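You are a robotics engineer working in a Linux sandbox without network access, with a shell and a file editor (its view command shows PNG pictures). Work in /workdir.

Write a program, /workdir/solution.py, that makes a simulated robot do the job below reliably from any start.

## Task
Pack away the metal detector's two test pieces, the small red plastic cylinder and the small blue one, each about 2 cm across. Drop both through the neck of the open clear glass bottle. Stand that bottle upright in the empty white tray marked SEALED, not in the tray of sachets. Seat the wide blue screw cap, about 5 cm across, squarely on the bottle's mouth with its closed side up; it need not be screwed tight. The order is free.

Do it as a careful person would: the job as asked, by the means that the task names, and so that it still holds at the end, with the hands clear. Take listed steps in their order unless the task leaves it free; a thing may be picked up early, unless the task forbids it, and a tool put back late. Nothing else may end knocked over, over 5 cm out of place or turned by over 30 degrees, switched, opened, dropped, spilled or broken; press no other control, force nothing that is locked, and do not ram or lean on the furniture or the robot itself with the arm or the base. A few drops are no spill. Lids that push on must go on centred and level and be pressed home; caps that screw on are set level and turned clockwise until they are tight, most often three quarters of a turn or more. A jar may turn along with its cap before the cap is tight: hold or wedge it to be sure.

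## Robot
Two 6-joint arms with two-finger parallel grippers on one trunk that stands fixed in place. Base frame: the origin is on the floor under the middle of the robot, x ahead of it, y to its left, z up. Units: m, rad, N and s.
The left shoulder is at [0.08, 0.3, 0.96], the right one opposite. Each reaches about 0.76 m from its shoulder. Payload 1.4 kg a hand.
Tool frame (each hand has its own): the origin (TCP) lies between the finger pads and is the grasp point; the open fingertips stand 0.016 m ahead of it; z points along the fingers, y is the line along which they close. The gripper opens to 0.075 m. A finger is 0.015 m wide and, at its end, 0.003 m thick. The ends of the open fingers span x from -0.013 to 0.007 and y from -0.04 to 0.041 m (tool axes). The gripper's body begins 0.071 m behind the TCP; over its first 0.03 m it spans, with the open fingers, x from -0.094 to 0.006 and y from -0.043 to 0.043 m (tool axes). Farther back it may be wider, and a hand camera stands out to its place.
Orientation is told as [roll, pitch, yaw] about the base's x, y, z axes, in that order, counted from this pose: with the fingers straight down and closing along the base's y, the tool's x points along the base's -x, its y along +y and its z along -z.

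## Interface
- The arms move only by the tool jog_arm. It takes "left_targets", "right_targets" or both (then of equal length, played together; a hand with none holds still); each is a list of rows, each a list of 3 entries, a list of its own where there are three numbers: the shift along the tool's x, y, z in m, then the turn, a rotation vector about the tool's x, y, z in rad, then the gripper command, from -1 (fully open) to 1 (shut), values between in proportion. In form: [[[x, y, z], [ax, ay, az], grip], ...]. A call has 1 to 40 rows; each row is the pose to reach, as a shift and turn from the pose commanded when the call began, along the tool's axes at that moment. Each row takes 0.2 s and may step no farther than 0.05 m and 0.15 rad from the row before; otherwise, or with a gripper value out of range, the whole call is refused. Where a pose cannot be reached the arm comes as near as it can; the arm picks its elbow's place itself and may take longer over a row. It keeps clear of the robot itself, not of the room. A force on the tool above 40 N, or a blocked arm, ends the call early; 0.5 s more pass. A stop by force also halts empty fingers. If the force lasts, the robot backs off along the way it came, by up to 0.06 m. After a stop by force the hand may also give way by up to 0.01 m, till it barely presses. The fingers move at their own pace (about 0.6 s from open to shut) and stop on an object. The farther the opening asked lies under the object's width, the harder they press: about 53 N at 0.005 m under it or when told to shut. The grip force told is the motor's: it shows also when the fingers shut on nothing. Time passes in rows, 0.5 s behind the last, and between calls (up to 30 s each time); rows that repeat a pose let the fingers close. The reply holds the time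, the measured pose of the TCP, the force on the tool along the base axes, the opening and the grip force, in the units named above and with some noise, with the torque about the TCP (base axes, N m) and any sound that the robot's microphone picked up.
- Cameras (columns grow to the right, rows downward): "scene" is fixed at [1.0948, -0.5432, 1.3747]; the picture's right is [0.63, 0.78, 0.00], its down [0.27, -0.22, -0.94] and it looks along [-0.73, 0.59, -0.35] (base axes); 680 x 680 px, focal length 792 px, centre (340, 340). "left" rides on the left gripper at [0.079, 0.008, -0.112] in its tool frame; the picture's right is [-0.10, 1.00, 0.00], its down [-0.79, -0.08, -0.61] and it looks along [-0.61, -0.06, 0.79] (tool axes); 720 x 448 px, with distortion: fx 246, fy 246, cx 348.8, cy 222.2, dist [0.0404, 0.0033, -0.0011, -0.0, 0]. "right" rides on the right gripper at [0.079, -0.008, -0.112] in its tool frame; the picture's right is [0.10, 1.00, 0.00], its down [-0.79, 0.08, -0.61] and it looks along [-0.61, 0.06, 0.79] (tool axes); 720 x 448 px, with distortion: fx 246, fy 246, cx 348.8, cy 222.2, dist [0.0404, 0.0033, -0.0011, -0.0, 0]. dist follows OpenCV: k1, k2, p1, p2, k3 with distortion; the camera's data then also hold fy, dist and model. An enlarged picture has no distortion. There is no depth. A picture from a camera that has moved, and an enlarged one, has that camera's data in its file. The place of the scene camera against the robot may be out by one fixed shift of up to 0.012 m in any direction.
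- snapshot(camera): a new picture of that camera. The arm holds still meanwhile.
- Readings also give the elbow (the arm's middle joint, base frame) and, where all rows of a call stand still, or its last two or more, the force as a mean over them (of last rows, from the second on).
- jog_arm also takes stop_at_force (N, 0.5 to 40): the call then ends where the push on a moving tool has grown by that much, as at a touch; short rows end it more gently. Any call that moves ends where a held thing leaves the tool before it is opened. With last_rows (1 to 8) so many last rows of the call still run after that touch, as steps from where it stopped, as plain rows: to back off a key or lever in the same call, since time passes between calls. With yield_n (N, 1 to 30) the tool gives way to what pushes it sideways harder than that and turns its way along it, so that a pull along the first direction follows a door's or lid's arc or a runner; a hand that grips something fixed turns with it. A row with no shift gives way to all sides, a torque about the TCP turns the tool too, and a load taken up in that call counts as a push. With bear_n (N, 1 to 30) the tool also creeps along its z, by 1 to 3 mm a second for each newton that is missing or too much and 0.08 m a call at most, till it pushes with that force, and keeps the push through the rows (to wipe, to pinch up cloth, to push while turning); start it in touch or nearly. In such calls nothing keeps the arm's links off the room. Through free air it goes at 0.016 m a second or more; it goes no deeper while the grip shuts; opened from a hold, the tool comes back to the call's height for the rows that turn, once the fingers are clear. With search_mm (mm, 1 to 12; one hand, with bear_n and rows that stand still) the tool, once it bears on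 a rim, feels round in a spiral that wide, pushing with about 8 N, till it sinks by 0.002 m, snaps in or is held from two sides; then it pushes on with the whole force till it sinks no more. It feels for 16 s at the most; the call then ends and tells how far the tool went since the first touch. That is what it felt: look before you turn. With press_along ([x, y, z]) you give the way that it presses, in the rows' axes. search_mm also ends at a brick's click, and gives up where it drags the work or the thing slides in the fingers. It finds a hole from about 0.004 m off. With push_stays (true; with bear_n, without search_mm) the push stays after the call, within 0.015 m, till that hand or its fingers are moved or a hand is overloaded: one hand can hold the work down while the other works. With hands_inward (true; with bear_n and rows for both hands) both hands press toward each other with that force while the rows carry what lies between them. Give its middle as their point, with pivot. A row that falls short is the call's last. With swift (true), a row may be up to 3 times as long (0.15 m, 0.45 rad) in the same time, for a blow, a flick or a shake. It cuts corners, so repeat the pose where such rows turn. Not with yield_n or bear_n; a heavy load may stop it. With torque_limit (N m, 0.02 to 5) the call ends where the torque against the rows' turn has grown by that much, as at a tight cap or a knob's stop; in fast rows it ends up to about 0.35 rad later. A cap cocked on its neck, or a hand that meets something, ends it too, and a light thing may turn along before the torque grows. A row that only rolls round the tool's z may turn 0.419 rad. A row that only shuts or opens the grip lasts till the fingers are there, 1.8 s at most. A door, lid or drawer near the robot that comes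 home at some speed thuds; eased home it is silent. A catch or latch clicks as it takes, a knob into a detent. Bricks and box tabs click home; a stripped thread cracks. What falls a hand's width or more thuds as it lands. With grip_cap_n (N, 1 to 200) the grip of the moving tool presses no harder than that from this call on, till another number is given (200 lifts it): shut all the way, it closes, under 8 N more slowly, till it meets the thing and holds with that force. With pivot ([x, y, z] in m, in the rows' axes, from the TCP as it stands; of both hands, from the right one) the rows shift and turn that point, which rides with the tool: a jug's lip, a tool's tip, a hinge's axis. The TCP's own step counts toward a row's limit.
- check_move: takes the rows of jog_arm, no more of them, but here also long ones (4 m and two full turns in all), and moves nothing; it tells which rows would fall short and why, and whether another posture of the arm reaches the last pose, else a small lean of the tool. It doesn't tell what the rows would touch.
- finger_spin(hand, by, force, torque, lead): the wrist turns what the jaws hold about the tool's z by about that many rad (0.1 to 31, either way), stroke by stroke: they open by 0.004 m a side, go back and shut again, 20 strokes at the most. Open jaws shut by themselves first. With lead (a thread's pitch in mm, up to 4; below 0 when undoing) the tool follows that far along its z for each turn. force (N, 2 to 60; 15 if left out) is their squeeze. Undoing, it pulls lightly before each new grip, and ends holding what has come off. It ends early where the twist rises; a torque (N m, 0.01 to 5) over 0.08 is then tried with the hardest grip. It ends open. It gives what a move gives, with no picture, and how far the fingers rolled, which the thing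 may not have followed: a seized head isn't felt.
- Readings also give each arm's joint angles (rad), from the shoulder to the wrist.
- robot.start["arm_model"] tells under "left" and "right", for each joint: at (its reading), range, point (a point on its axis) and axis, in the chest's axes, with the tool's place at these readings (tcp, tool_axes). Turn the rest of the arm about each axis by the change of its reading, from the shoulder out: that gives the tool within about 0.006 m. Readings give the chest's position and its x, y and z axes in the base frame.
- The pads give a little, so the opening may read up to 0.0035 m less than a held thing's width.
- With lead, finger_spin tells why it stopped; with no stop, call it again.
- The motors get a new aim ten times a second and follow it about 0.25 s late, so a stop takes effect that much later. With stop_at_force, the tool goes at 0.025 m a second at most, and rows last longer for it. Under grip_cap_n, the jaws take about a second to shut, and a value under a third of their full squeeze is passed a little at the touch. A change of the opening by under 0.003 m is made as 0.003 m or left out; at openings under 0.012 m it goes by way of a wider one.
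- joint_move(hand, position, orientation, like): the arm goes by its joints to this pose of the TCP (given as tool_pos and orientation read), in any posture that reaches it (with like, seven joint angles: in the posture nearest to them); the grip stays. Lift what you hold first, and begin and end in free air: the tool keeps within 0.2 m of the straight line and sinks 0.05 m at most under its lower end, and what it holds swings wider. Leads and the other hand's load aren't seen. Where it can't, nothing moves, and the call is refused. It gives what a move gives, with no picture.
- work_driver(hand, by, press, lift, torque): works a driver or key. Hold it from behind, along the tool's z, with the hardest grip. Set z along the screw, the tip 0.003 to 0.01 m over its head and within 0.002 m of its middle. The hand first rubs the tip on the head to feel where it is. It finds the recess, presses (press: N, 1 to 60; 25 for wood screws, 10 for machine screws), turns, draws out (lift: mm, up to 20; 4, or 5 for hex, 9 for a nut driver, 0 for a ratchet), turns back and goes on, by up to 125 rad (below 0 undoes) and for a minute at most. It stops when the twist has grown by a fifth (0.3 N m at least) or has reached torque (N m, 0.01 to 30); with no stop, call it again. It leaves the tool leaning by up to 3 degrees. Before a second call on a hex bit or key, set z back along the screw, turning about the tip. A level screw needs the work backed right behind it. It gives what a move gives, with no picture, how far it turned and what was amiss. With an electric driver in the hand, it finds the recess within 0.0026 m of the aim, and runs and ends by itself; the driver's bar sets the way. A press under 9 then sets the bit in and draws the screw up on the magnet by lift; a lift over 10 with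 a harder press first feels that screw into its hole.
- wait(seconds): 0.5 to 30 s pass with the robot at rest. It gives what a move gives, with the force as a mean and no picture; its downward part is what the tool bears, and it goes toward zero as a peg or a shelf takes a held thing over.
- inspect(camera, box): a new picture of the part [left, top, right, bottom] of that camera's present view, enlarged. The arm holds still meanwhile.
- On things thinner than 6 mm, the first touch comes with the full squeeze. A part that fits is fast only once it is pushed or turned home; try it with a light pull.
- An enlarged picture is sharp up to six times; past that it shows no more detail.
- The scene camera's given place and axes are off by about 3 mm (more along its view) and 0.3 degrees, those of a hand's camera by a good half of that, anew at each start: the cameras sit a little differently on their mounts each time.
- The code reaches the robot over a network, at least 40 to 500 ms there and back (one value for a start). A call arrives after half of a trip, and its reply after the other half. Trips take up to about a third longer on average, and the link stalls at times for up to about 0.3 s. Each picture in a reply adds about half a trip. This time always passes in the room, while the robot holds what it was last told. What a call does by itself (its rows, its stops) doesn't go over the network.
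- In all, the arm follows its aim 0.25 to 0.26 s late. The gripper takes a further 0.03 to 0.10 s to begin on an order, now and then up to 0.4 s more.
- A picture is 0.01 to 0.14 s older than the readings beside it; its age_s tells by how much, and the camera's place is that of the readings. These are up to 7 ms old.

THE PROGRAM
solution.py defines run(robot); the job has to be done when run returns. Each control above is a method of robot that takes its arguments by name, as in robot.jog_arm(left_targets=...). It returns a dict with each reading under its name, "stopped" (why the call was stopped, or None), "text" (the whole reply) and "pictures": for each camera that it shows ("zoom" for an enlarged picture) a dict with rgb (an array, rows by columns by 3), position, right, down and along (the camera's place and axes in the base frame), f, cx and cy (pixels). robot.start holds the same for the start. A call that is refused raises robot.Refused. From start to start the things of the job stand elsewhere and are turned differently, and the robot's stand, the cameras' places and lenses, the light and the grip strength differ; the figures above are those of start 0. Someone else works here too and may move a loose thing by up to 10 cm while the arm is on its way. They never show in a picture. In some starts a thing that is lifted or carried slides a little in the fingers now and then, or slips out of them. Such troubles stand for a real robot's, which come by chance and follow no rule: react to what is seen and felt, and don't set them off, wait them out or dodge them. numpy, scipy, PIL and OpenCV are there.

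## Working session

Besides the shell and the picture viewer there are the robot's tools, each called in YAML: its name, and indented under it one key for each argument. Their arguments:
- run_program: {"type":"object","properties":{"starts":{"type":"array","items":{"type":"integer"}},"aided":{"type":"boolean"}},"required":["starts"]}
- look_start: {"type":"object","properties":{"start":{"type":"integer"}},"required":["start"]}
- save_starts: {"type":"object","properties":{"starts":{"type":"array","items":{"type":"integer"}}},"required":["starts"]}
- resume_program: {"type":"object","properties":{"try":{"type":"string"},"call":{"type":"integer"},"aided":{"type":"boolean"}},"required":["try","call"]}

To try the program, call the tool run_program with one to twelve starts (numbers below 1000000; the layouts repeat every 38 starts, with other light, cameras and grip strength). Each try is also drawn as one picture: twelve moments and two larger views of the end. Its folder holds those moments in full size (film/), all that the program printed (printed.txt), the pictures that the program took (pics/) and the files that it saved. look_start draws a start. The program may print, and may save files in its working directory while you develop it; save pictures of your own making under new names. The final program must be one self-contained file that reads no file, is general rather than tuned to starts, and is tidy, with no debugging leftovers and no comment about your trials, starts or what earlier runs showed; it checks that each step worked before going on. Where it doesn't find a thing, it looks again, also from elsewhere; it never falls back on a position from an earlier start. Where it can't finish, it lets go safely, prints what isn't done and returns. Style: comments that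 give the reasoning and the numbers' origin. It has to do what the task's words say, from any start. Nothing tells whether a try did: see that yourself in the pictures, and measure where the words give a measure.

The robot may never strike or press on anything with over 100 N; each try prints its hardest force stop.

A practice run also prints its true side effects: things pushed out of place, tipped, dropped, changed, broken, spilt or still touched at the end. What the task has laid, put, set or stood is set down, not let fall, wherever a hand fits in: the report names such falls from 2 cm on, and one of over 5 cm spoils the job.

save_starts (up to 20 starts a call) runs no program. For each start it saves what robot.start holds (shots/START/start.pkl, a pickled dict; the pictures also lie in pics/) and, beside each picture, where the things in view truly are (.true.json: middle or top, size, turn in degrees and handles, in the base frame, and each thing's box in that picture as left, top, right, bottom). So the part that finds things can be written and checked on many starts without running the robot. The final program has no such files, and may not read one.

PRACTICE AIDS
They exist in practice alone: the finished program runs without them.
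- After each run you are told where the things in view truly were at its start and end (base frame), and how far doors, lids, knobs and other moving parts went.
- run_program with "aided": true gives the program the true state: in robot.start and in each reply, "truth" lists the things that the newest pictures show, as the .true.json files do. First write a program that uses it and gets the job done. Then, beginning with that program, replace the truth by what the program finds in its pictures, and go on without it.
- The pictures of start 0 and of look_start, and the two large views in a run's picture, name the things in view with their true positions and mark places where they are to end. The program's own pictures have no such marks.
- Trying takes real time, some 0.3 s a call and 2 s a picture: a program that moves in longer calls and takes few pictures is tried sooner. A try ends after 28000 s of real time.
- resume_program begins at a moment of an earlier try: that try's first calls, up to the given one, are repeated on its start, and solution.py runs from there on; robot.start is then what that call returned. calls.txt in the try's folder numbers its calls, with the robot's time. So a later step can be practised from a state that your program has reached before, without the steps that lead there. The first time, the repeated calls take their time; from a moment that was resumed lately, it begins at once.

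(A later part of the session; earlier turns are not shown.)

run_program:
  starts: [0,1,2,4,8,9,10,11,14,19]
  aided: true

```text
start 0: the program ran to its end; ended at 13 s after 30 calls; force stops 0; side effects: lab bottle/cap lies loose on lab bottle, it isn't pressed or screwed on; picture: runs/011_start0/film.png
truly, at the start (base frame, m): test piece middle [0.497, 0.08, 0.891], turned 21.0 degrees; lab bottle middle [0.671, 0.116, 0.948], turned -23.0 degrees; test piece middle [0.584, 0.028, 0.891], turned 2.0 degrees; tray middle [0.498, -0.136, 0.9], turned -160.0 degrees; cap middle [0.48, 0.224, 0.893], turned 90.0 degrees; powder sachet middle [0.479, 0.346, 0.888], turned 89.0 degrees; powder sachet middle [0.477, 0.417, 0.888], turned 88.0 degrees; powder sachet middle [0.477, 0.417, 0.896], turned 87.0 degrees; powder sachet middle [0.477, 0.484, 0.888], turned 93.0 degrees; powder sachet middle [0.477, 0.484, 0.896], turned 90.0 degrees; desiccant canister middle [0.529, -0.431, 0.894], turned 80.0 degrees; tray middle [0.52, 0.45, 0.895], turned -90.0 degrees; powder sachet middle [0.564, 0.346, 0.896], turned 92.0 degrees; desiccant canister middle [0.528, -0.472, 0.894], turned -72.0 degrees; desiccant dish middle [0.55, -0.45, 0.891], turned 90.0 degrees; powder sachet middle [0.565, 0.415, 0.888], turned 89.0 degrees
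truly, at the end (base frame, m): test piece middle [0.497, 0.08, 0.891], turned 21.0 degrees; lab bottle middle [0.671, 0.116, 0.948], turned -23.0 degrees; test piece middle [0.584, 0.028, 0.891], turned 2.0 degrees; tray middle [0.498, -0.136, 0.9], turned -160.0 degrees; cap middle [0.48, 0.224, 0.893], turned 90.0 degrees; powder sachet middle [0.479, 0.346, 0.888], turned 89.0 degrees; powder sachet middle [0.477, 0.417, 0.896], turned 87.0 degrees; powder sachet middle [0.477, 0.417, 0.888], turned 88.0 degrees; powder sachet middle [0.564, 0.346, 0.896], turned 92.0 degrees; desiccant canister middle [0.529, -0.431, 0.894], turned 80.0 degrees; powder sachet middle [0.564, 0.346, 0.888], turned 92.0 degrees; powder sachet middle [0.477, 0.484, 0.896], turned 90.0 degrees; desiccant canister middle [0.571, -0.431, 0.894], turned 66.0 degrees; powder sachet middle [0.565, 0.415, 0.896], turned 90.0 degrees; desiccant canister middle [0.528, -0.472, 0.894], turned -72.0 degrees; tray middle [0.52, 0.45, 0.895], turned -90.0 degrees

start 1: the program ran to its end; ended at 14 s after 30 calls; force stops 0; side effects: lab bottle/cap lies loose on lab bottle, it isn't pressed or screwed on; picture: runs/011_start1/film.png
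truly, at the start (base frame, m): test piece middle [0.531, 0.086, 0.891], turned 6.0 degrees; lab bottle middle [0.698, 0.078, 0.948], turned -61.0 degrees; test piece middle [0.458, 0.091, 0.891], turned 84.0 degrees; tray middle [0.515, -0.107, 0.9], turned -59.0 degrees; cap middle [0.523, 0.25, 0.893], turned 90.0 degrees; desiccant canister middle [0.529, -0.331, 0.894], turned 80.0 degrees; powder sachet middle [0.479, 0.446, 0.888], turned 89.0 degrees; desiccant canister middle [0.528, -0.372, 0.894], turned -72.0 degrees; desiccant dish middle [0.55, -0.35, 0.891], turned 90.0 degrees; desiccant canister middle [0.571, -0.331, 0.894], turned 66.0 degrees; powder sachet middle [0.477, 0.517, 0.888], turned 88.0 degrees; powder sachet middle [0.477, 0.517, 0.896], turned 87.0 degrees; powder sachet middle [0.564, 0.446, 0.888], turned 92.0 degrees; powder sachet middle [0.564, 0.446, 0.896], turned 92.0 degrees; pill bottle middle [0.53, -0.53, 0.929], turned 46.0 degrees; tray middle [0.52, 0.55, 0.895], turned -90.0 degrees
truly, at the end (base frame, m): test piece middle [0.531, 0.086, 0.891], turned 6.0 degrees; lab bottle middle [0.698, 0.078, 0.948], turned -61.0 degrees; test piece middle [0.458, 0.091, 0.891], turned 84.0 degrees; tray middle [0.515, -0.107, 0.9], turned -59.0 degrees; cap middle [0.523, 0.25, 0.893], turned 90.0 degrees; desiccant canister middle [0.529, -0.331, 0.894], turned 80.0 degrees; desiccant canister middle [0.528, -0.372, 0.894], turned -72.0 degrees; desiccant dish middle [0.55, -0.35, 0.891], turned 90.0 degrees; desiccant canister middle [0.571, -0.331, 0.894], turned 66.0 degrees; desiccant canister middle [0.571, -0.371, 0.894], turned -154.0 degrees; powder sachet middle [0.479, 0.446, 0.888], turned 89.0 degrees;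 bottle cap middle [0.53, -0.53, 0.973], turned 46.0 degrees; powder sachet middle [0.564, 0.446, 0.896], turned 92.0 degrees; powder sachet middle [0.477, 0.517, 0.896], turned 87.0 degrees; powder sachet middle [0.564, 0.446, 0.888], turned 92.0 degrees; powder sachet middle [0.477, 0.517, 0.888], turned 88.0 degrees

start 2: the program ran to its end; ended at 14 s after 30 calls; force stops 0; side effects: lab bottle/cap lies loose on lab bottle, it isn't pressed or screwed on; picture: runs/011_start2/film.png
truly, at the start (base frame, m): test piece middle [0.454, 0.016, 0.891], turned 94.0 degrees; lab bottle middle [0.635, 0.14, 0.948], turned 97.0 degrees; test piece middle [0.443, 0.11, 0.891], turned -45.0 degrees; tray middle [0.494, -0.157, 0.9], turned 2.0 degrees; cap middle [0.48, 0.169, 0.893], turned 90.0 degrees; powder sachet middle [0.479, 0.446, 0.888], turned 89.0 degrees; desiccant canister middle [0.529, -0.331, 0.894], turned 80.0 degrees; desiccant dish middle [0.55, -0.35, 0.891], turned 90.0 degrees; desiccant canister middle [0.571, -0.331, 0.894], turned 66.0 degrees; powder sachet middle [0.477, 0.517, 0.888], turned 88.0 degrees; powder sachet middle [0.477, 0.517, 0.896], turned 87.0 degrees; powder sachet middle [0.564, 0.446, 0.888], turned 92.0 degrees; powder sachet middle [0.564, 0.446, 0.896], turned 92.0 degrees; pill bottle middle [0.53, -0.53, 0.929], turned 46.0 degrees; tray middle [0.52, 0.55, 0.895], turned -90.0 degrees; powder sachet middle [0.477, 0.584, 0.888], turned 93.0 degrees
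truly, at the end (base frame, m): test piece middle [0.454, 0.016, 0.891], turned 94.0 degrees; lab bottle middle [0.635, 0.14, 0.948], turned 97.0 degrees; test piece middle [0.443, 0.11, 0.891], turned -45.0 degrees; tray middle [0.494, -0.157, 0.9], turned 2.0 degrees; cap middle [0.48, 0.169, 0.893], turned 90.0 degrees; desiccant canister middle [0.529, -0.331, 0.894], turned 80.0 degrees; desiccant canister middle [0.528, -0.372, 0.894], turned -72.0 degrees; desiccant dish middle [0.55, -0.35, 0.891], turned 90.0 degrees; desiccant canister middle [0.571, -0.331, 0.894], turned 66.0 degrees; powder sachet middle [0.479, 0.446, 0.888], turned 89.0 degrees; desiccant canister middle [0.571, -0.371, 0.894], turned -154.0 degrees; bottle cap middle [0.53, -0.53, 0.973], turned 46.0 degrees; powder sachet middle [0.564, 0.446, 0.896], turned 92.0 degrees; powder sachet middle [0.477, 0.517, 0.896], turned 87.0 degrees; powder sachet middle [0.564, 0.446, 0.888], turned 92.0 degrees; powder sachet middle [0.477, 0.517, 0.888], turned 88.0 degrees

start 4: the program ran to its end; ended at 12 s after 30 calls; force stops 0; side effects: lab bottle/cap lies loose on lab bottle, it isn't pressed or screwed on; picture: runs/011_start4/film.png
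truly, at the start (base frame, m): test piece middle [0.546, 0.02, 0.891], turned 44.0 degrees; lab bottle middle [0.685, 0.146, 0.948], turned 113.0 degrees; test piece middle [0.664, 0.014, 0.891], turned 115.0 degrees; tray middle [0.599, -0.236, 0.9], turned -33.0 degrees; cap middle [0.58, 0.212, 0.893], turned 90.0 degrees; powder sachet middle [0.579, 0.346, 0.888], turned 89.0 degrees; powder sachet middle [0.577, 0.417, 0.888], turned 88.0 degrees; powder sachet middle [0.577, 0.417, 0.896], turned 87.0 degrees; powder sachet middle [0.577, 0.484, 0.888], turned 93.0 degrees; powder sachet middle [0.577, 0.484, 0.896], turned 90.0 degrees; desiccant canister middle [0.629, -0.431, 0.894], turned 80.0 degrees; tray middle [0.62, 0.45, 0.895], turned -90.0 degrees; powder sachet middle [0.664, 0.346, 0.896], turned 92.0 degrees; desiccant canister middle [0.628, -0.472, 0.894], turned -72.0 degrees; powder sachet middle [0.665, 0.415, 0.888], turned 89.0 degrees; powder sachet middle [0.665, 0.415, 0.896], turned 90.0 degrees
truly, at the end (base frame, m): test piece middle [0.546, 0.02, 0.891], turned 44.0 degrees; lab bottle middle [0.685, 0.146, 0.948], turned 113.0 degrees; test piece middle [0.664, 0.014, 0.891], turned 115.0 degrees; tray middle [0.599, -0.236, 0.9], turned -33.0 degrees; cap middle [0.58, 0.212, 0.893], turned 90.0 degrees; powder sachet middle [0.579, 0.346, 0.888], turned 89.0 degrees; powder sachet middle [0.577, 0.417, 0.896], turned 87.0 degrees; powder sachet middle [0.577, 0.417, 0.888], turned 88.0 degrees; desiccant canister middle [0.629, -0.431, 0.894], turned 80.0 degrees; powder sachet middle [0.577, 0.484, 0.896], turned 90.0 degrees; powder sachet middle [0.664, 0.346, 0.896], turned 92.0 degrees; powder sachet middle [0.577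, 0.484, 0.888], turned 93.0 degrees; powder sachet middle [0.664, 0.346, 0.888], turned 92.0 degrees; tray middle [0.62, 0.45, 0.895], turned -90.0 degrees; desiccant canister middle [0.628, -0.472, 0.894], turned -72.0 degrees; powder sachet middle [0.665, 0.415, 0.896], turned 90.0 degrees

start 8: the program ran to its end; ended at 20 s after 30 calls; force stops 0; side effects: lab bottle/cap lies loose on lab bottle, it isn't pressed or screwed on; picture: runs/011_start8/film.png
truly, at the start (base frame, m): test piece middle [0.637, -0.138, 0.891], turned -130.0 degrees; lab bottle middle [0.576, -0.062, 0.948], turned 73.0 degrees; test piece middle [0.602, 0.052, 0.891], turned -80.0 degrees; tray middle [0.577, -0.287, 0.9], turned 106.0 degrees; cap middle [0.546, 0.1, 0.893], turned 90.0 degrees; powder sachet middle [0.577, 0.434, 0.896], turned 90.0 degrees; tray middle [0.62, 0.4, 0.895], turned -90.0 degrees; powder sachet middle [0.576, 0.503, 0.888], turned 91.0 degrees; powder sachet middle [0.665, 0.365, 0.896], turned 90.0 degrees; desiccant canister middle [0.629, -0.481, 0.894], turned 80.0 degrees; powder sachet middle [0.664, 0.434, 0.888], turned 89.0 degrees; powder sachet middle [0.664, 0.434, 0.896], turned 89.0 degrees; desiccant canister middle [0.628, -0.522, 0.894], turned -72.0 degrees; desiccant dish middle [0.65, -0.5, 0.891], turned 90.0 degrees; desiccant canister middle [0.671, -0.481, 0.894], turned 66.0 degrees; powder sachet middle [0.661, 0.504, 0.888], turned 88.0 degrees
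truly, at the end (base frame, m): test piece middle [0.637, -0.138, 0.891], turned -130.0 degrees; lab bottle middle [0.576, -0.062, 0.948], turned 73.0 degrees; test piece middle [0.602, 0.052, 0.891], turned -80.0 degrees; tray middle [0.577, -0.287, 0.9], turned 106.0 degrees; cap middle [0.546, 0.1, 0.893], turned 90.0 degrees; powder sachet middle [0.579, 0.296, 0.888], turned 89.0 degrees; powder sachet middle [0.577, 0.367, 0.896], turned 87.0 degrees; powder sachet middle [0.577, 0.367, 0.888], turned 88.0 degrees; powder sachet middle [0.577, 0.434, 0.896], turned 90.0 degrees; powder sachet middle [0.577, 0.434, 0.888], turned 93.0 degrees; powder sachet middle [0.664, 0.296, 0.896], turned 92.0 degrees; tray middle [0.62, 0.4, 0.895], turned -90.0 degrees; powder sachet middle [0.664, 0.296, 0.888], turned 92.0 degrees; powder sachet middle [0.665, 0.365, 0.896], turned 90.0 degrees; powder sachet middle [0.665, 0.365, 0.888], turned 89.0 degrees; powder sachet middle [0.576, 0.503, 0.888], turned 91.0 degrees

start 9: the program ran to its end; ended at 13 s after 29 calls; force stops 0; side effects: lab bottle/cap lies loose on lab bottle, it isn't pressed or screwed on; picture: runs/011_start9/film.png
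truly, at the start (base frame, m): test piece middle [0.531, 0.222, 0.891], turned 94.0 degrees; lab bottle middle [0.766, 0.188, 0.948], turned 8.0 degrees; test piece middle [0.631, 0.241, 0.891], turned 81.0 degrees; tray middle [0.559, -0.027, 0.9], turned 92.0 degrees; cap middle [0.58, 0.291, 0.893], turned 90.0 degrees; powder sachet middle [0.579, 0.396, 0.888], turned 89.0 degrees; powder sachet middle [0.577, 0.467, 0.888], turned 88.0 degrees; powder sachet middle [0.577, 0.467, 0.896], turned 87.0 degrees; desiccant canister middle [0.629, -0.381, 0.894], turned 80.0 degrees; desiccant canister middle [0.628, -0.422, 0.894], turned -72.0 degrees; desiccant dish middle [0.65, -0.4, 0.891], turned 90.0 degrees; powder sachet middle [0.664, 0.396, 0.896], turned 92.0 degrees; desiccant canister middle [0.671, -0.381, 0.894], turned 66.0 degrees; powder sachet middle [0.577, 0.534, 0.888], turned 93.0 degrees; powder sachet middle [0.577, 0.534, 0.896], turned 90.0 degrees; tray middle [0.62, 0.5, 0.895], turned -90.0 degrees
truly, at the end (base frame, m): test piece middle [0.531, 0.222, 0.891], turned 94.0 degrees; lab bottle middle [0.766, 0.188, 0.948], turned 8.0 degrees; test piece middle [0.631, 0.241, 0.891], turned 81.0 degrees; tray middle [0.559, -0.027, 0.9], turned 92.0 degrees; cap middle [0.58, 0.291, 0.893], turned 90.0 degrees; powder sachet middle [0.579, 0.396, 0.888], turned 89.0 degrees; desiccant canister middle [0.629, -0.381, 0.894], turned 80.0 degrees; powder sachet middle [0.577, 0.467, 0.896], turned 87.0 degrees; desiccant canister middle [0.628, -0.422, 0.894], turned -72.0 degrees; powder sachet middle [0.577, 0.467, 0.888], turned 88.0 degrees; desiccant dish middle [0.65, -0.4, 0.891], turned 90.0 degrees; desiccant canister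 middle [0.671, -0.381, 0.894], turned 66.0 degrees; powder sachet middle [0.664, 0.396, 0.896], turned 92.0 degrees; powder sachet middle [0.664, 0.396, 0.888], turned 92.0 degrees; desiccant canister middle [0.671, -0.421, 0.894], turned -154.0 degrees; powder sachet middle [0.577, 0.534, 0.896], turned 90.0 degrees

start 10: the program ran to its end; ended at 25 s after 30 calls; force stops 0; side effects: lab bottle/cap lies loose on lab bottle, it isn't pressed or screwed on; picture: runs/011_start10/film.png
truly, at the start (base frame, m): test piece middle [0.56, 0.066, 0.891], turned -64.0 degrees; lab bottle middle [0.736, 0.026, 0.948], turned -58.0 degrees; test piece middle [0.619, 0.05, 0.891], turned -92.0 degrees; tray middle [0.576, -0.194, 0.9], turned -1.0 degrees; cap middle [0.58, 0.151, 0.893], turned 90.0 degrees; powder sachet middle [0.579, 0.296, 0.888], turned 89.0 degrees; powder sachet middle [0.577, 0.367, 0.888], turned 88.0 degrees; powder sachet middle [0.577, 0.367, 0.896], turned 87.0 degrees; powder sachet middle [0.577, 0.434, 0.888], turned 93.0 degrees; powder sachet middle [0.577, 0.434, 0.896], turned 90.0 degrees; tray middle [0.62, 0.4, 0.895], turned -90.0 degrees; powder sachet middle [0.664, 0.296, 0.888], turned 92.0 degrees; powder sachet middle [0.664, 0.296, 0.896], turned 92.0 degrees; powder sachet middle [0.576, 0.503, 0.888], turned 91.0 degrees; powder sachet middle [0.665, 0.365, 0.888], turned 89.0 degrees; powder sachet middle [0.665, 0.365, 0.896], turned 90.0 degrees
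truly, at the end (base frame, m): test piece middle [0.56, 0.066, 0.891], turned -64.0 degrees; lab bottle middle [0.736, 0.026, 0.948], turned -58.0 degrees; test piece middle [0.619, 0.05, 0.891], turned -92.0 degrees; tray middle [0.576, -0.194, 0.9], turned -1.0 degrees; cap middle [0.58, 0.151, 0.893], turned 90.0 degrees; powder sachet middle [0.579, 0.296, 0.888], turned 89.0 degrees; powder sachet middle [0.577, 0.367, 0.896], turned 87.0 degrees; powder sachet middle [0.577, 0.367, 0.888], turned 88.0 degrees; powder sachet middle [0.577, 0.434, 0.896], turned 90.0 degrees; powder sachet middle [0.577, 0.434, 0.888], turned 93.0 degrees; powder sachet middle [0.664, 0.296, 0.896], turned 92.0 degrees; tray middle [0.62, 0.4, 0.895], turned -90.0 degrees; powder sachet middle [0.664, 0.296, 0.888], turned 92.0 degrees; powder sachet middle [0.665, 0.365, 0.896], turned 90.0 degrees; powder sachet middle [0.665, 0.365, 0.888], turned 89.0 degrees; powder sachet middle [0.576, 0.503, 0.888], turned 91.0 degrees

start 11: the program ran to its end; ended at 21 s after 30 calls; force stops 0; side effects: lab bottle/cap lies loose on lab bottle, it isn't pressed or screwed on; picture: runs/011_start11/film.png
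truly, at the start (base frame, m): test piece middle [0.548, 0.196, 0.891], turned -64.0 degrees; lab bottle middle [0.689, 0.224, 0.948], turned 96.0 degrees; test piece middle [0.553, 0.105, 0.891], turned 6.0 degrees; tray middle [0.624, -0.107, 0.9], turned 54.0 degrees; cap middle [0.58, 0.265, 0.893], turned 90.0 degrees; powder sachet middle [0.579, 0.396, 0.888], turned 89.0 degrees; powder sachet middle [0.577, 0.467, 0.896], turned 87.0 degrees; desiccant canister middle [0.629, -0.381, 0.894], turned 80.0 degrees; desiccant canister middle [0.628, -0.422, 0.894], turned -72.0 degrees; desiccant dish middle [0.65, -0.4, 0.891], turned 90.0 degrees; desiccant canister middle [0.671, -0.381, 0.894], turned 66.0 degrees; powder sachet middle [0.577, 0.534, 0.888], turned 93.0 degrees; powder sachet middle [0.577, 0.534, 0.896], turned 90.0 degrees; tray middle [0.62, 0.5, 0.895], turned -90.0 degrees; desiccant canister middle [0.671, -0.421, 0.894], turned -154.0 degrees; powder sachet middle [0.665, 0.465, 0.888], turned 89.0 degrees
truly, at the end (base frame, m): test piece middle [0.548, 0.196, 0.891], turned -64.0 degrees; lab bottle middle [0.689, 0.224, 0.948], turned 96.0 degrees; test piece middle [0.553, 0.105, 0.891], turned 6.0 degrees; tray middle [0.624, -0.107, 0.9], turned 54.0 degrees; cap middle [0.58, 0.265, 0.893], turned 90.0 degrees; powder sachet middle [0.579, 0.396, 0.888], turned 89.0 degrees; desiccant canister middle [0.629, -0.381, 0.894], turned 80.0 degrees; powder sachet middle [0.577, 0.467, 0.896], turned 87.0 degrees; desiccant canister middle [0.628, -0.422, 0.894], turned -72.0 degrees; powder sachet middle [0.577, 0.467, 0.888], turned 88.0 degrees; desiccant dish middle [0.65, -0.4, 0.891], turned 90.0 degrees; desiccant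 canister middle [0.671, -0.381, 0.894], turned 66.0 degrees; powder sachet middle [0.664, 0.396, 0.896], turned 92.0 degrees; powder sachet middle [0.664, 0.396, 0.888], turned 92.0 degrees; desiccant canister middle [0.671, -0.421, 0.894], turned -154.0 degrees; powder sachet middle [0.577, 0.534, 0.896], turned 90.0 degrees

start 14: the program ran to its end; ended at 20 s after 30 calls; force stops 0; side effects: lab bottle/cap lies loose on lab bottle, it isn't pressed or screwed on; picture: runs/011_start14/film.png
truly, at the start (base frame, m): test piece middle [0.56, -0.132, 0.891], turned 29.0 degrees; lab bottle middle [0.719, -0.002, 0.948], turned 127.0 degrees; test piece middle [0.638, -0.145, 0.891], turned 12.0 degrees; tray middle [0.59, -0.338, 0.9], turned -3.0 degrees; cap middle [0.58, 0.039, 0.893], turned 90.0 degrees; powder sachet middle [0.577, 0.434, 0.896], turned 90.0 degrees; tray middle [0.62, 0.4, 0.895], turned -90.0 degrees; powder sachet middle [0.576, 0.503, 0.888], turned 91.0 degrees; desiccant canister middle [0.629, -0.481, 0.894], turned 80.0 degrees; powder sachet middle [0.664, 0.434, 0.888], turned 89.0 degrees; powder sachet middle [0.664, 0.434, 0.896], turned 89.0 degrees; desiccant canister middle [0.628, -0.522, 0.894], turned -72.0 degrees; desiccant dish middle [0.65, -0.5, 0.891], turned 90.0 degrees; desiccant canister middle [0.671, -0.481, 0.894], turned 66.0 degrees; powder sachet middle [0.661, 0.504, 0.888], turned 88.0 degrees; powder sachet middle [0.661, 0.504, 0.896], turned 88.0 degrees
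truly, at the end (base frame, m): test piece middle [0.56, -0.132, 0.891], turned 29.0 degrees; lab bottle middle [0.719, -0.002, 0.948], turned 127.0 degrees; test piece middle [0.638, -0.145, 0.891], turned 12.0 degrees; tray middle [0.59, -0.338, 0.9], turned -3.0 degrees; cap middle [0.58, 0.039, 0.893], turned 90.0 degrees; powder sachet middle [0.579, 0.296, 0.888], turned 89.0 degrees; powder sachet middle [0.577, 0.367, 0.896], turned 87.0 degrees; powder sachet middle [0.577, 0.367, 0.888], turned 88.0 degrees; powder sachet middle [0.577, 0.434, 0.896], turned 90.0 degrees; powder sachet middle [0.577, 0.434, 0.888], turned 93.0 degrees; powder sachet middle [0.664, 0.296, 0.896], turned 92.0 degrees; tray middle [0.62, 0.4, 0.895], turned -90.0 degrees; powder sachet middle [0.664, 0.296, 0.888], turned 92.0 degrees; powder sachet middle [0.665, 0.365, 0.896], turned 90.0 degrees; powder sachet middle [0.665, 0.365, 0.888], turned 89.0 degrees; powder sachet middle [0.576, 0.503, 0.888], turned 91.0 degrees

start 19: the program ran to its end; ended at 12 s after 29 calls; force stops 0; side effects: lab bottle/cap lies loose on lab bottle, it isn't pressed or screwed on; picture: runs/011_start19/film.png
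truly, at the start (base frame, m): test piece middle [0.738, 0.077, 0.891], turned -84.0 degrees; lab bottle middle [0.749, 0.187, 0.948], turned 153.0 degrees; test piece middle [0.587, 0.214, 0.891], turned -48.0 degrees; tray middle [0.674, -0.087, 0.9], turned -114.0 degrees; cap middle [0.63, 0.267, 0.893], turned 90.0 degrees; powder sachet middle [0.629, 0.396, 0.888], turned 89.0 degrees; powder sachet middle [0.627, 0.467, 0.888], turned 88.0 degrees; powder sachet middle [0.627, 0.467, 0.896], turned 87.0 degrees; desiccant canister middle [0.679, -0.381, 0.894], turned 80.0 degrees; desiccant canister middle [0.678, -0.422, 0.894], turned -72.0 degrees; desiccant dish middle [0.7, -0.4, 0.891], turned 90.0 degrees; powder sachet middle [0.627, 0.534, 0.888], turned 93.0 degrees; powder sachet middle [0.627, 0.534, 0.896], turned 90.0 degrees; powder sachet middle [0.714, 0.396, 0.896], turned 92.0 degrees; desiccant canister middle [0.721, -0.381, 0.894], turned 66.0 degrees; tray middle [0.67, 0.5, 0.895], turned -90.0 degrees
truly, at the end (base frame, m): test piece middle [0.738, 0.077, 0.891], turned -84.0 degrees; lab bottle middle [0.749, 0.187, 0.948], turned 153.0 degrees; test piece middle [0.587, 0.214, 0.891], turned -48.0 degrees; tray middle [0.674, -0.087, 0.9], turned -114.0 degrees; cap middle [0.63, 0.267, 0.893], turned 90.0 degrees; powder sachet middle [0.629, 0.396, 0.888], turned 89.0 degrees; desiccant canister middle [0.679, -0.381, 0.894], turned 80.0 degrees; powder sachet middle [0.627, 0.467, 0.896], turned 87.0 degrees; desiccant canister middle [0.678, -0.422, 0.894], turned -72.0 degrees; powder sachet middle [0.627, 0.467, 0.888], turned 88.0 degrees
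```

```bash
cd /workdir && wc -l src/*.py dev/*.py && cat src/a_head.py src/b_view.py
```

```text
   54 src/a_head.py
  247 src/b_view.py
   99 src/c_search.py
  191 src/d_arm.py
   77 dev/base.py
    9 dev/devlog.py
   14 dev/draw.py
   14 dev/e1.py
   35 dev/e2.py
   23 dev/e3.py
   26 dev/e4.py
   41 dev/e5.py
   21 dev/e6.py
   16 dev/e7.py
   24 dev/fitk.py
    6 dev/lib.py
  100 dev/sfm.py
   19 dev/summ.py
 1016 total
"""Pack two test pieces into a glass bottle, stand it in the SEALED tray and cap it."""
import itertools

import cv2
import numpy as np
from scipy import ndimage
from scipy.spatial.transform import Rotation

UP = np.array([0.0, 0.0, 1.0])
LEVEL = np.array([1.0, 1.0, 0.0])  # multiply by this to drop a vector's height
DEG = np.pi / 180

TABLE = 0.88
PIECE = ((0.0105, -0.011), (0.0115, -0.010), (0.0115, 0.010), (0.0105, 0.011))
CAP = ((0.0238, -0.013), (0.0238, 0.0115), (0.0223, 0.013))
SHAPES = {"red piece": PIECE, "blue piece": PIECE, "cap": CAP}
BORE, NECK, BODY, BOTTLE_HEIGHT = 0.0155, 0.0185, 0.035, 0.136
BOTTLE = ((0.017, 0.0), (NECK, -0.0012), (NECK, -0.022), (0.032, -0.044), (BODY, -0.054), (BODY, -0.132))
SEALED_TRAY, SACHET_TRAY = (0.2, 0.16, 0.04), (0.3, 0.19, 0.03)
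TRAY_RIM, TRAY_CORNER, TRAY_FLOOR = 0.008, 0.02, 0.004


def turn(vector):
    """Rotation matrix of a rotation vector."""
    return cv2.Rodrigues(np.asarray(vector, float))[0]


def rotvec(matrix):
    return Rotation.from_matrix(matrix).as_rotvec()


def length(vectors):
    return np.linalg.norm(vectors, axis=-1)


def unit(vectors):
    return vectors / np.maximum(length(vectors), 1e-12)[..., None]


def heading(yaw):
    """Level unit vector(s) at this angle from the base's x."""
    return np.stack([np.cos(yaw), np.sin(yaw), 0 * yaw], -1)


def swing(source, target):
    """The shortest rotation that takes one unit vector to another."""
    axis = np.cross(source, target)
    return turn(unit(axis) * np.arctan2(length(axis), source @ target))


def lean(axis):
    """Angle of an axis from the vertical."""
    return np.arccos(min(1.0, abs(axis[2])))


# ---------------------------------------------------------------- pictures

class View:
    """A picture with its camera's place (eye) and axes (columns: right, down, along)."""

    def __init__(self, picture):
        self.rgb = np.ascontiguousarray(picture["rgb"], np.uint8)
        self.eye = np.array(picture["position"], float)
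        axes = np.column_stack([picture["right"], picture["down"], picture["along"]])
        self.axes = Rotation.from_matrix(axes).as_matrix()
        self.f = float(picture["f"])
        # The centre is counted from the picture's corner; arrays count from the first pixel's middle.
        self.centre = np.array([picture["cx"], picture["cy"]]) - 0.5
        self.dist = np.array(picture.get("dist", np.zeros(5)), float)
        self.size = np.array(self.rgb.shape[1::-1])
        self.white = np.ones(3)
        self.open = np.ones(self.rgb.shape[:2], bool)  # False where the gripper hides the room

    def project(self, points):
        local = (points - self.eye) @ self.axes
        xy = np.clip(local[..., :2] / np.maximum(local[..., 2:], 1e-3), -4, 4)
        if self.dist.any():
            k1, k2, p1, p2, k3 = self.dist
            r2 = (xy ** 2).sum(-1, keepdims=True)
            skew = np.array([p2, p1])
            xy = xy * (1 + r2 * (k1 + r2 * (k2 + r2 * k3)) + 2 * (xy @ skew)[..., None]) + r2 * skew
        return xy * self.f + self.centre

    def rays(self, pixels):
        """Unit directions, in the base frame, through these pixels."""
        xy = (np.asarray(pixels, float).reshape(-1, 1, 2) - self.centre) / self.f
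        xy = cv2.undistortPoints(xy, np.eye(3), self.dist)[:, 0]
        return unit(np.c_[xy, np.ones(len(xy))]) @ self.axes.T

    def look_up(self, image, pixels):
        """Nearest values of an image; zero outside it."""
        u, v = np.moveaxis(np.rint(pixels).astype(int), -1, 0)
        inside = (u >= 0) & (v >= 0) & (u < self.size[0]) & (v < self.size[1])
        return (image[v * inside, u * inside].T * inside.T).T

    def sees(self, points):
        return self.look_up(self.open, self.project(points))

    def scale(self, point):
        """Pixels to the metre at this point."""
        return self.f / max((point - self.eye) @ self.axes[:, 2], 0.02)


def room_turn(view, doubt):
    """The rotation that makes the room's straight edges run along the base axes."""
    grey = cv2.cvtColor(view.rgb, cv2.COLOR_RGB2GRAY)
    found = cv2.createLineSegmentDetector().detect(grey)[0]
    if found is None:
        return np.eye(3)
    ends = found.reshape(-1, 2, 2)
    span = length(ends[:, 0] - ends[:, 1])
    keep = (span > 18) & view.look_up(view.open, ends.mean(1))
    if keep.sum() < 10:
        return np.eye(3)
    # Each edge and the eye span a plane, which holds the axis that the edge runs along.
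    normals = unit(np.cross(view.rays(ends[keep, 0]), view.rays(ends[keep, 1])))
    trust = (np.minimum(span[keep], 100) / 30) ** 1.5 / 0.012 ** 2
    total = np.zeros(3)
    for gate in np.geomspace(max(doubt, 0.015), 0.006, 14):
        turned = normals @ turn(total).T
        axis = np.eye(3)[np.abs(turned).argmin(1)]
        miss, slope = (turned * axis).sum(1), np.cross(turned, axis)
        weighted = slope.T * trust / (1 + (miss / gate) ** 2) ** 2
        total -= np.linalg.solve(weighted @ slope + np.eye(3) / doubt ** 2, weighted @ miss + total / doubt ** 2)
    return turn(total)


def white_of(view):
    """The camera's colour cast: walls and steel, which fill most of any picture, are grey."""
    pixels = view.rgb[view.open][::7].astype(float)
    pixels = pixels[(pixels.max(1) < 250) & (pixels.min(1) > 50) & (pixels.min(1) > 0.5 * pixels.max(1))]
    return np.median(pixels / pixels.mean(1, keepdims=True), axis=0) if len(pixels) else np.ones(3)


def tint(rgb, name):
    """How far the thing's own colour outweighs the others: 0 for grey, about 0.6 on the things."""
    red, green, blue = np.moveaxis(rgb, -1, 0)
    own, other = (red, np.maximum(green, blue)) if name == "red piece" else (blue, np.maximum(red, green))
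    return (own - other) / (own + 12)


def edge_field(view, blur):
    """Per pixel, the edge's direction as a doubled angle, with a length that saturates at 1."""
    image = cv2.GaussianBlur(view.rgb.astype(np.float32), (0, 0), blur)
    gx, gy = (cv2.Sobel(image, -1, *order, scale=0.125) for order in ((1, 0), (0, 1)))
    field = np.dstack([(gx * gx - gy * gy).mean(2), (2 * gx * gy).mean(2)])
    power = length(field)
    floor = max(12 * np.percentile(power[::3, ::3], 30), (1.5 / blur) ** 2)
    return field / (power + floor)[..., None] * view.open[..., None]


def edge_match(view, field, points, tangents):
    """For each model point, how well an edge of the picture runs along its tangent (-1 to 1)."""
    pixels = view.project(points)
    tx, ty = np.moveaxis(unit(view.project(points + 1e-3 * tangents) - pixels), -1, 0)
    seen = view.look_up(field, pixels)
    return seen[..., 0] * (ty * ty - tx * tx) - seen[..., 1] * 2 * tx * ty


def ring(radius, height, count):
    """Points and tangents of a level circle."""
    spokes = heading(np.arange(count) * 2 * np.pi / count)
    return radius * spokes + height * UP, np.cross(UP, spokes)


def cylinder_outline(view, shape, centre, axis, count=90):
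    """Points on a cylinder's silhouette, evenly spaced in the picture, with their outward normals there."""
    points = centre + np.vstack([ring(r, z, 120)[0] for r, z in shape]) @ swing(UP, axis).T
    pixels = view.project(points)
    hull = cv2.convexHull(pixels.astype(np.float32), returnPoints=False).ravel()
    hull = np.r_[hull, hull[0]]
    sides = np.diff(pixels[hull], axis=0)
    way = np.r_[0, np.cumsum(length(sides))]
    marks = (np.arange(count) + 0.5) * way[-1] / count
    normals = unit(sides[np.searchsorted(way, marks) - 1]) @ [[0, -1], [1, 0]]
    return np.column_stack([np.interp(marks, way, column) for column in points[hull].T]), normals


def bottle_edges(eye, mouths, parts, count):
    """Points and tangents on the rim's two circles and on both flanks of the profile's first parts."""
    mouths = np.asarray(mouths)[..., None, :]
    toward = (eye - mouths) * LEVEL
    across = np.cross(UP, unit(toward))
    points, tangents = [], []
    # The rim is a ridge between two bevels: from above, the outer bevel's foot shows on the near side
    # and the inner one's on the far side.
    angle = (((np.arange(2 * count) + 0.5) / (2 * count) - 0.5) * np.pi)[:, None]
    for side, foot in ((1, NECK), (-1, BORE)):
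        spoke = side * (np.cos(angle) * unit(toward) + np.sin(angle) * across)
        for radius, height in (BOTTLE[0], (foot, BOTTLE[1][1])):
            points.append(mouths + radius * spoke + height * UP)
            tangents.append(np.cross(UP, spoke))
    for (r0, z0), (r1, z1) in zip(BOTTLE[1:1 + parts], BOTTLE[2:]):
        share = (np.arange(count) + 0.5) / count
        radius, height, flare = r0 + share * (r1 - r0), z0 + share * (z1 - z0), (r1 - r0) / (z1 - z0)
        # On the silhouette the surface's normal is square to the line of sight.
        cos = np.clip((radius + flare * (eye[2] - mouths[..., 2] - height)) / length(toward), -1, 1)[..., None]
        for side in (-1, 1):
            spoke = cos * unit(toward) + side * np.sqrt(1 - cos ** 2) * across
            points.append(mouths + radius[:, None] * spoke + height[:, None] * UP)
            tangents.append(UP + flare * spoke)
    return np.concatenate(points, -2), np.concatenate(tangents, -2)


def snap_to_edges(view, outline, centre, axis, reach, free_axis=False, name=None):
    """Shift (and lean) a model until its outline lies on the picture's edges."""
    image = cv2.GaussianBlur((view.rgb / view.white).astype(np.float32), (0, 0), 0.8)
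    for window in np.geomspace(max(reach, 4), 4, 8):
        points, normals = outline(centre, axis)
        pixels = view.project(points)
        steps = np.arange(-int(window) - 3, int(window) + 4)
        probes = pixels[:, None] + steps[:, None] * normals[:, None]
        along = (normals @ [[0, 1], [-1, 0]])[:, None]
        colours = np.mean([cv2.remap(image, (probes + k * along).astype(np.float32), None, cv2.INTER_LINEAR,
                                     borderMode=cv2.BORDER_REPLICATE) for k in (-2, 0, 2)], axis=0)
        strength = length(np.gradient(colours, axis=1))
        if name:
            own = np.clip(tint(colours, name) / 0.3, 0.05, 1)
            strength *= np.roll(own, 3, axis=1) * (1.3 - np.roll(own, -3, axis=1))
        best = 3 + (strength * np.exp(-(steps / window) ** 2))[:, 3:-3].argmax(1)
        before, peak, after = (strength[np.arange(len(best)), best + k] for k in (-1, 0, 1))
        miss = steps[best] + np.clip(0.5 * (after - before) / np.maximum(2 * peak - before - after, 1e-3), -1, 1)
        clear = peak ** 2 / (peak ** 2 + 2.0 ** 2) * view.sees(points)
        motions = list(np.eye(3)) + [np.cross(pin, points - centre) / 0.02 for pin in np.eye(3) if free_axis]
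        slope = np.column_stack([((view.project(points + 1e-4 * m) - pixels) * normals).sum(1) / 1e-4 for m in motions])
        step = np.zeros(len(motions))
        for gate in (window, window / 2, window / 3, window / 4):
            weighted = slope.T * clear / (1 + ((miss - slope @ step) / gate) ** 2) ** 2
            step = np.linalg.solve(weighted @ slope + np.eye(len(step)) / 0.01 ** 2, weighted @ miss)
        centre = centre + step[:3]
        if free_axis:
            axis = turn(step[3:] / 0.02) @ axis
    return centre, axis, np.mean(clear * (np.abs(miss - slope @ step) < 1.5))


def fit_cylinder(view, name, centre, axis=UP, free_axis=False, reach=0.003):
    def outline(centre, axis):
        return cylinder_outline(view, SHAPES[name], centre, axis)
    return snap_to_edges(view, outline, centre, axis, reach * view.scale(centre), free_axis, name)


def peaks(score, spacing, count):
    """Indices of the highest local maxima, best first."""
    found = np.argwhere((score == ndimage.maximum_filter(score, spacing)) & (score > 0))
    return [tuple(index) for index in found[np.argsort(-score[tuple(found.T)])[:count]]]


def seek_cylinder(view, name, guess, axis=UP, free_axis=False):
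    """Find a cylinder anywhere in an enlarged picture: slide its silhouette over the colour, then fit."""
    colour = np.clip((tint(cv2.blur(view.rgb, (3, 3)) / view.white, name) - 0.1) / 0.2, 0, 1).astype(np.float32)
    pixel = view.project(guess)
    outline = view.project(cylinder_outline(view, SHAPES[name], guess, axis, 40)[0]) - pixel
    half = int(1.3 * np.abs(outline).max()) + 2
    inner, outer = (cv2.fillConvexPoly(np.zeros((2 * half + 1,) * 2, np.float32),
                                       np.rint(grow * outline + half).astype(np.int32), 1) for grow in (1, 1.3))
    stamp = inner / inner.sum() - 0.7 * (outer - inner) / (outer - inner).sum()
    score = cv2.filter2D(colour, -1, stamp, borderType=cv2.BORDER_REPLICATE)
    starts = [view.eye + view.rays([u, v])[0] * length(guess - view.eye) for v, u in peaks(score - 0.25, half, 2)]
    return max((fit_cylinder(view, name, start, axis, free_axis) for start in starts + [guess]), key=lambda fit: fit[2])


def mouth_outline(view, mouth, parts=1):
    points, tangents = bottle_edges(view.eye, mouth, parts, 14)
    return points, unit(view.project(points + 1e-4 * tangents) - view.project(points)) @ [[0, -1], [1, 0]]


def seek_mouth(view, guess, depth_doubt, side_doubt=1.0):
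    """Find the bottle's mouth in an enlarged picture, by the edges of its rim and neck."""
    scale, distance = view.scale(guess), length(guess - view.eye)
    stride = max(1, int(round(0.0003 * scale)))
    field = edge_field(view, max(1.0, 0.7 * stride))[::stride, ::stride]
    pad = int(0.04 * scale / stride)
    rows, columns = field.shape[:2]
    cos, sin = (np.pad(field[..., k], pad) for k in (0, 1))
    allowed = length(np.indices((columns, rows)).T * stride - view.project(guess)) < side_doubt * scale
    starts = []
    # Steps of 2.5 % in distance change the rim's radius by less than half a millimetre.
    count = int(np.ceil(depth_doubt / distance / 0.025))
    for ratio in 1.025 ** np.arange(-count, count + 1):
        mouth = view.eye + ratio * (guess - view.eye)
        points, normals = mouth_outline(view, mouth)
        offsets = np.clip(np.rint((view.project(points) - view.project(mouth)) / stride).astype(int) + pad, 0, 2 * pad)
        score = np.zeros((rows, columns), np.float32)
        for (u, v), (nx, ny) in zip(offsets, normals.tolist()):
            score += (nx * nx - ny * ny) * cos[v:v + rows, u:u + columns] + 2 * nx * ny * sin[v:v + rows, u:u + columns]
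        v, u = np.unravel_index((score * allowed).argmax(), score.shape)
        ray = view.rays([u * stride, v * stride])[0]
        starts.append((score[v, u], view.eye + ray * ((mouth - view.eye) @ view.axes[:, 2]) / (ray @ view.axes[:, 2])))
    fits, sharp = [], edge_field(view, 1.0)
    for _, start in sorted(starts, key=lambda start: -start[0])[:3]:
        mouth = snap_to_edges(view, lambda mouth, _: mouth_outline(view, mouth), start, UP, 0.0007 * scale)[0]
        points, tangents = bottle_edges(view.eye, mouth, 1, 20)
        fits.append((mouth, UP, edge_match(view, sharp, points, tangents).mean() / max(view.sees(points).mean(), 0.5)))
    return max(fits, key=lambda fit: fit[2])


def hide_cylinder(view, name, centre, axis):
    outline = view.project(cylinder_outline(view, SHAPES[name], centre, axis)[0])
    covered = cv2.fillConvexPoly(np.zeros(view.open.shape, np.uint8), outline.astype(np.int32), 1)
    view.open &= cv2.dilate(covered, np.ones((9, 9), np.uint8)) == 0
```

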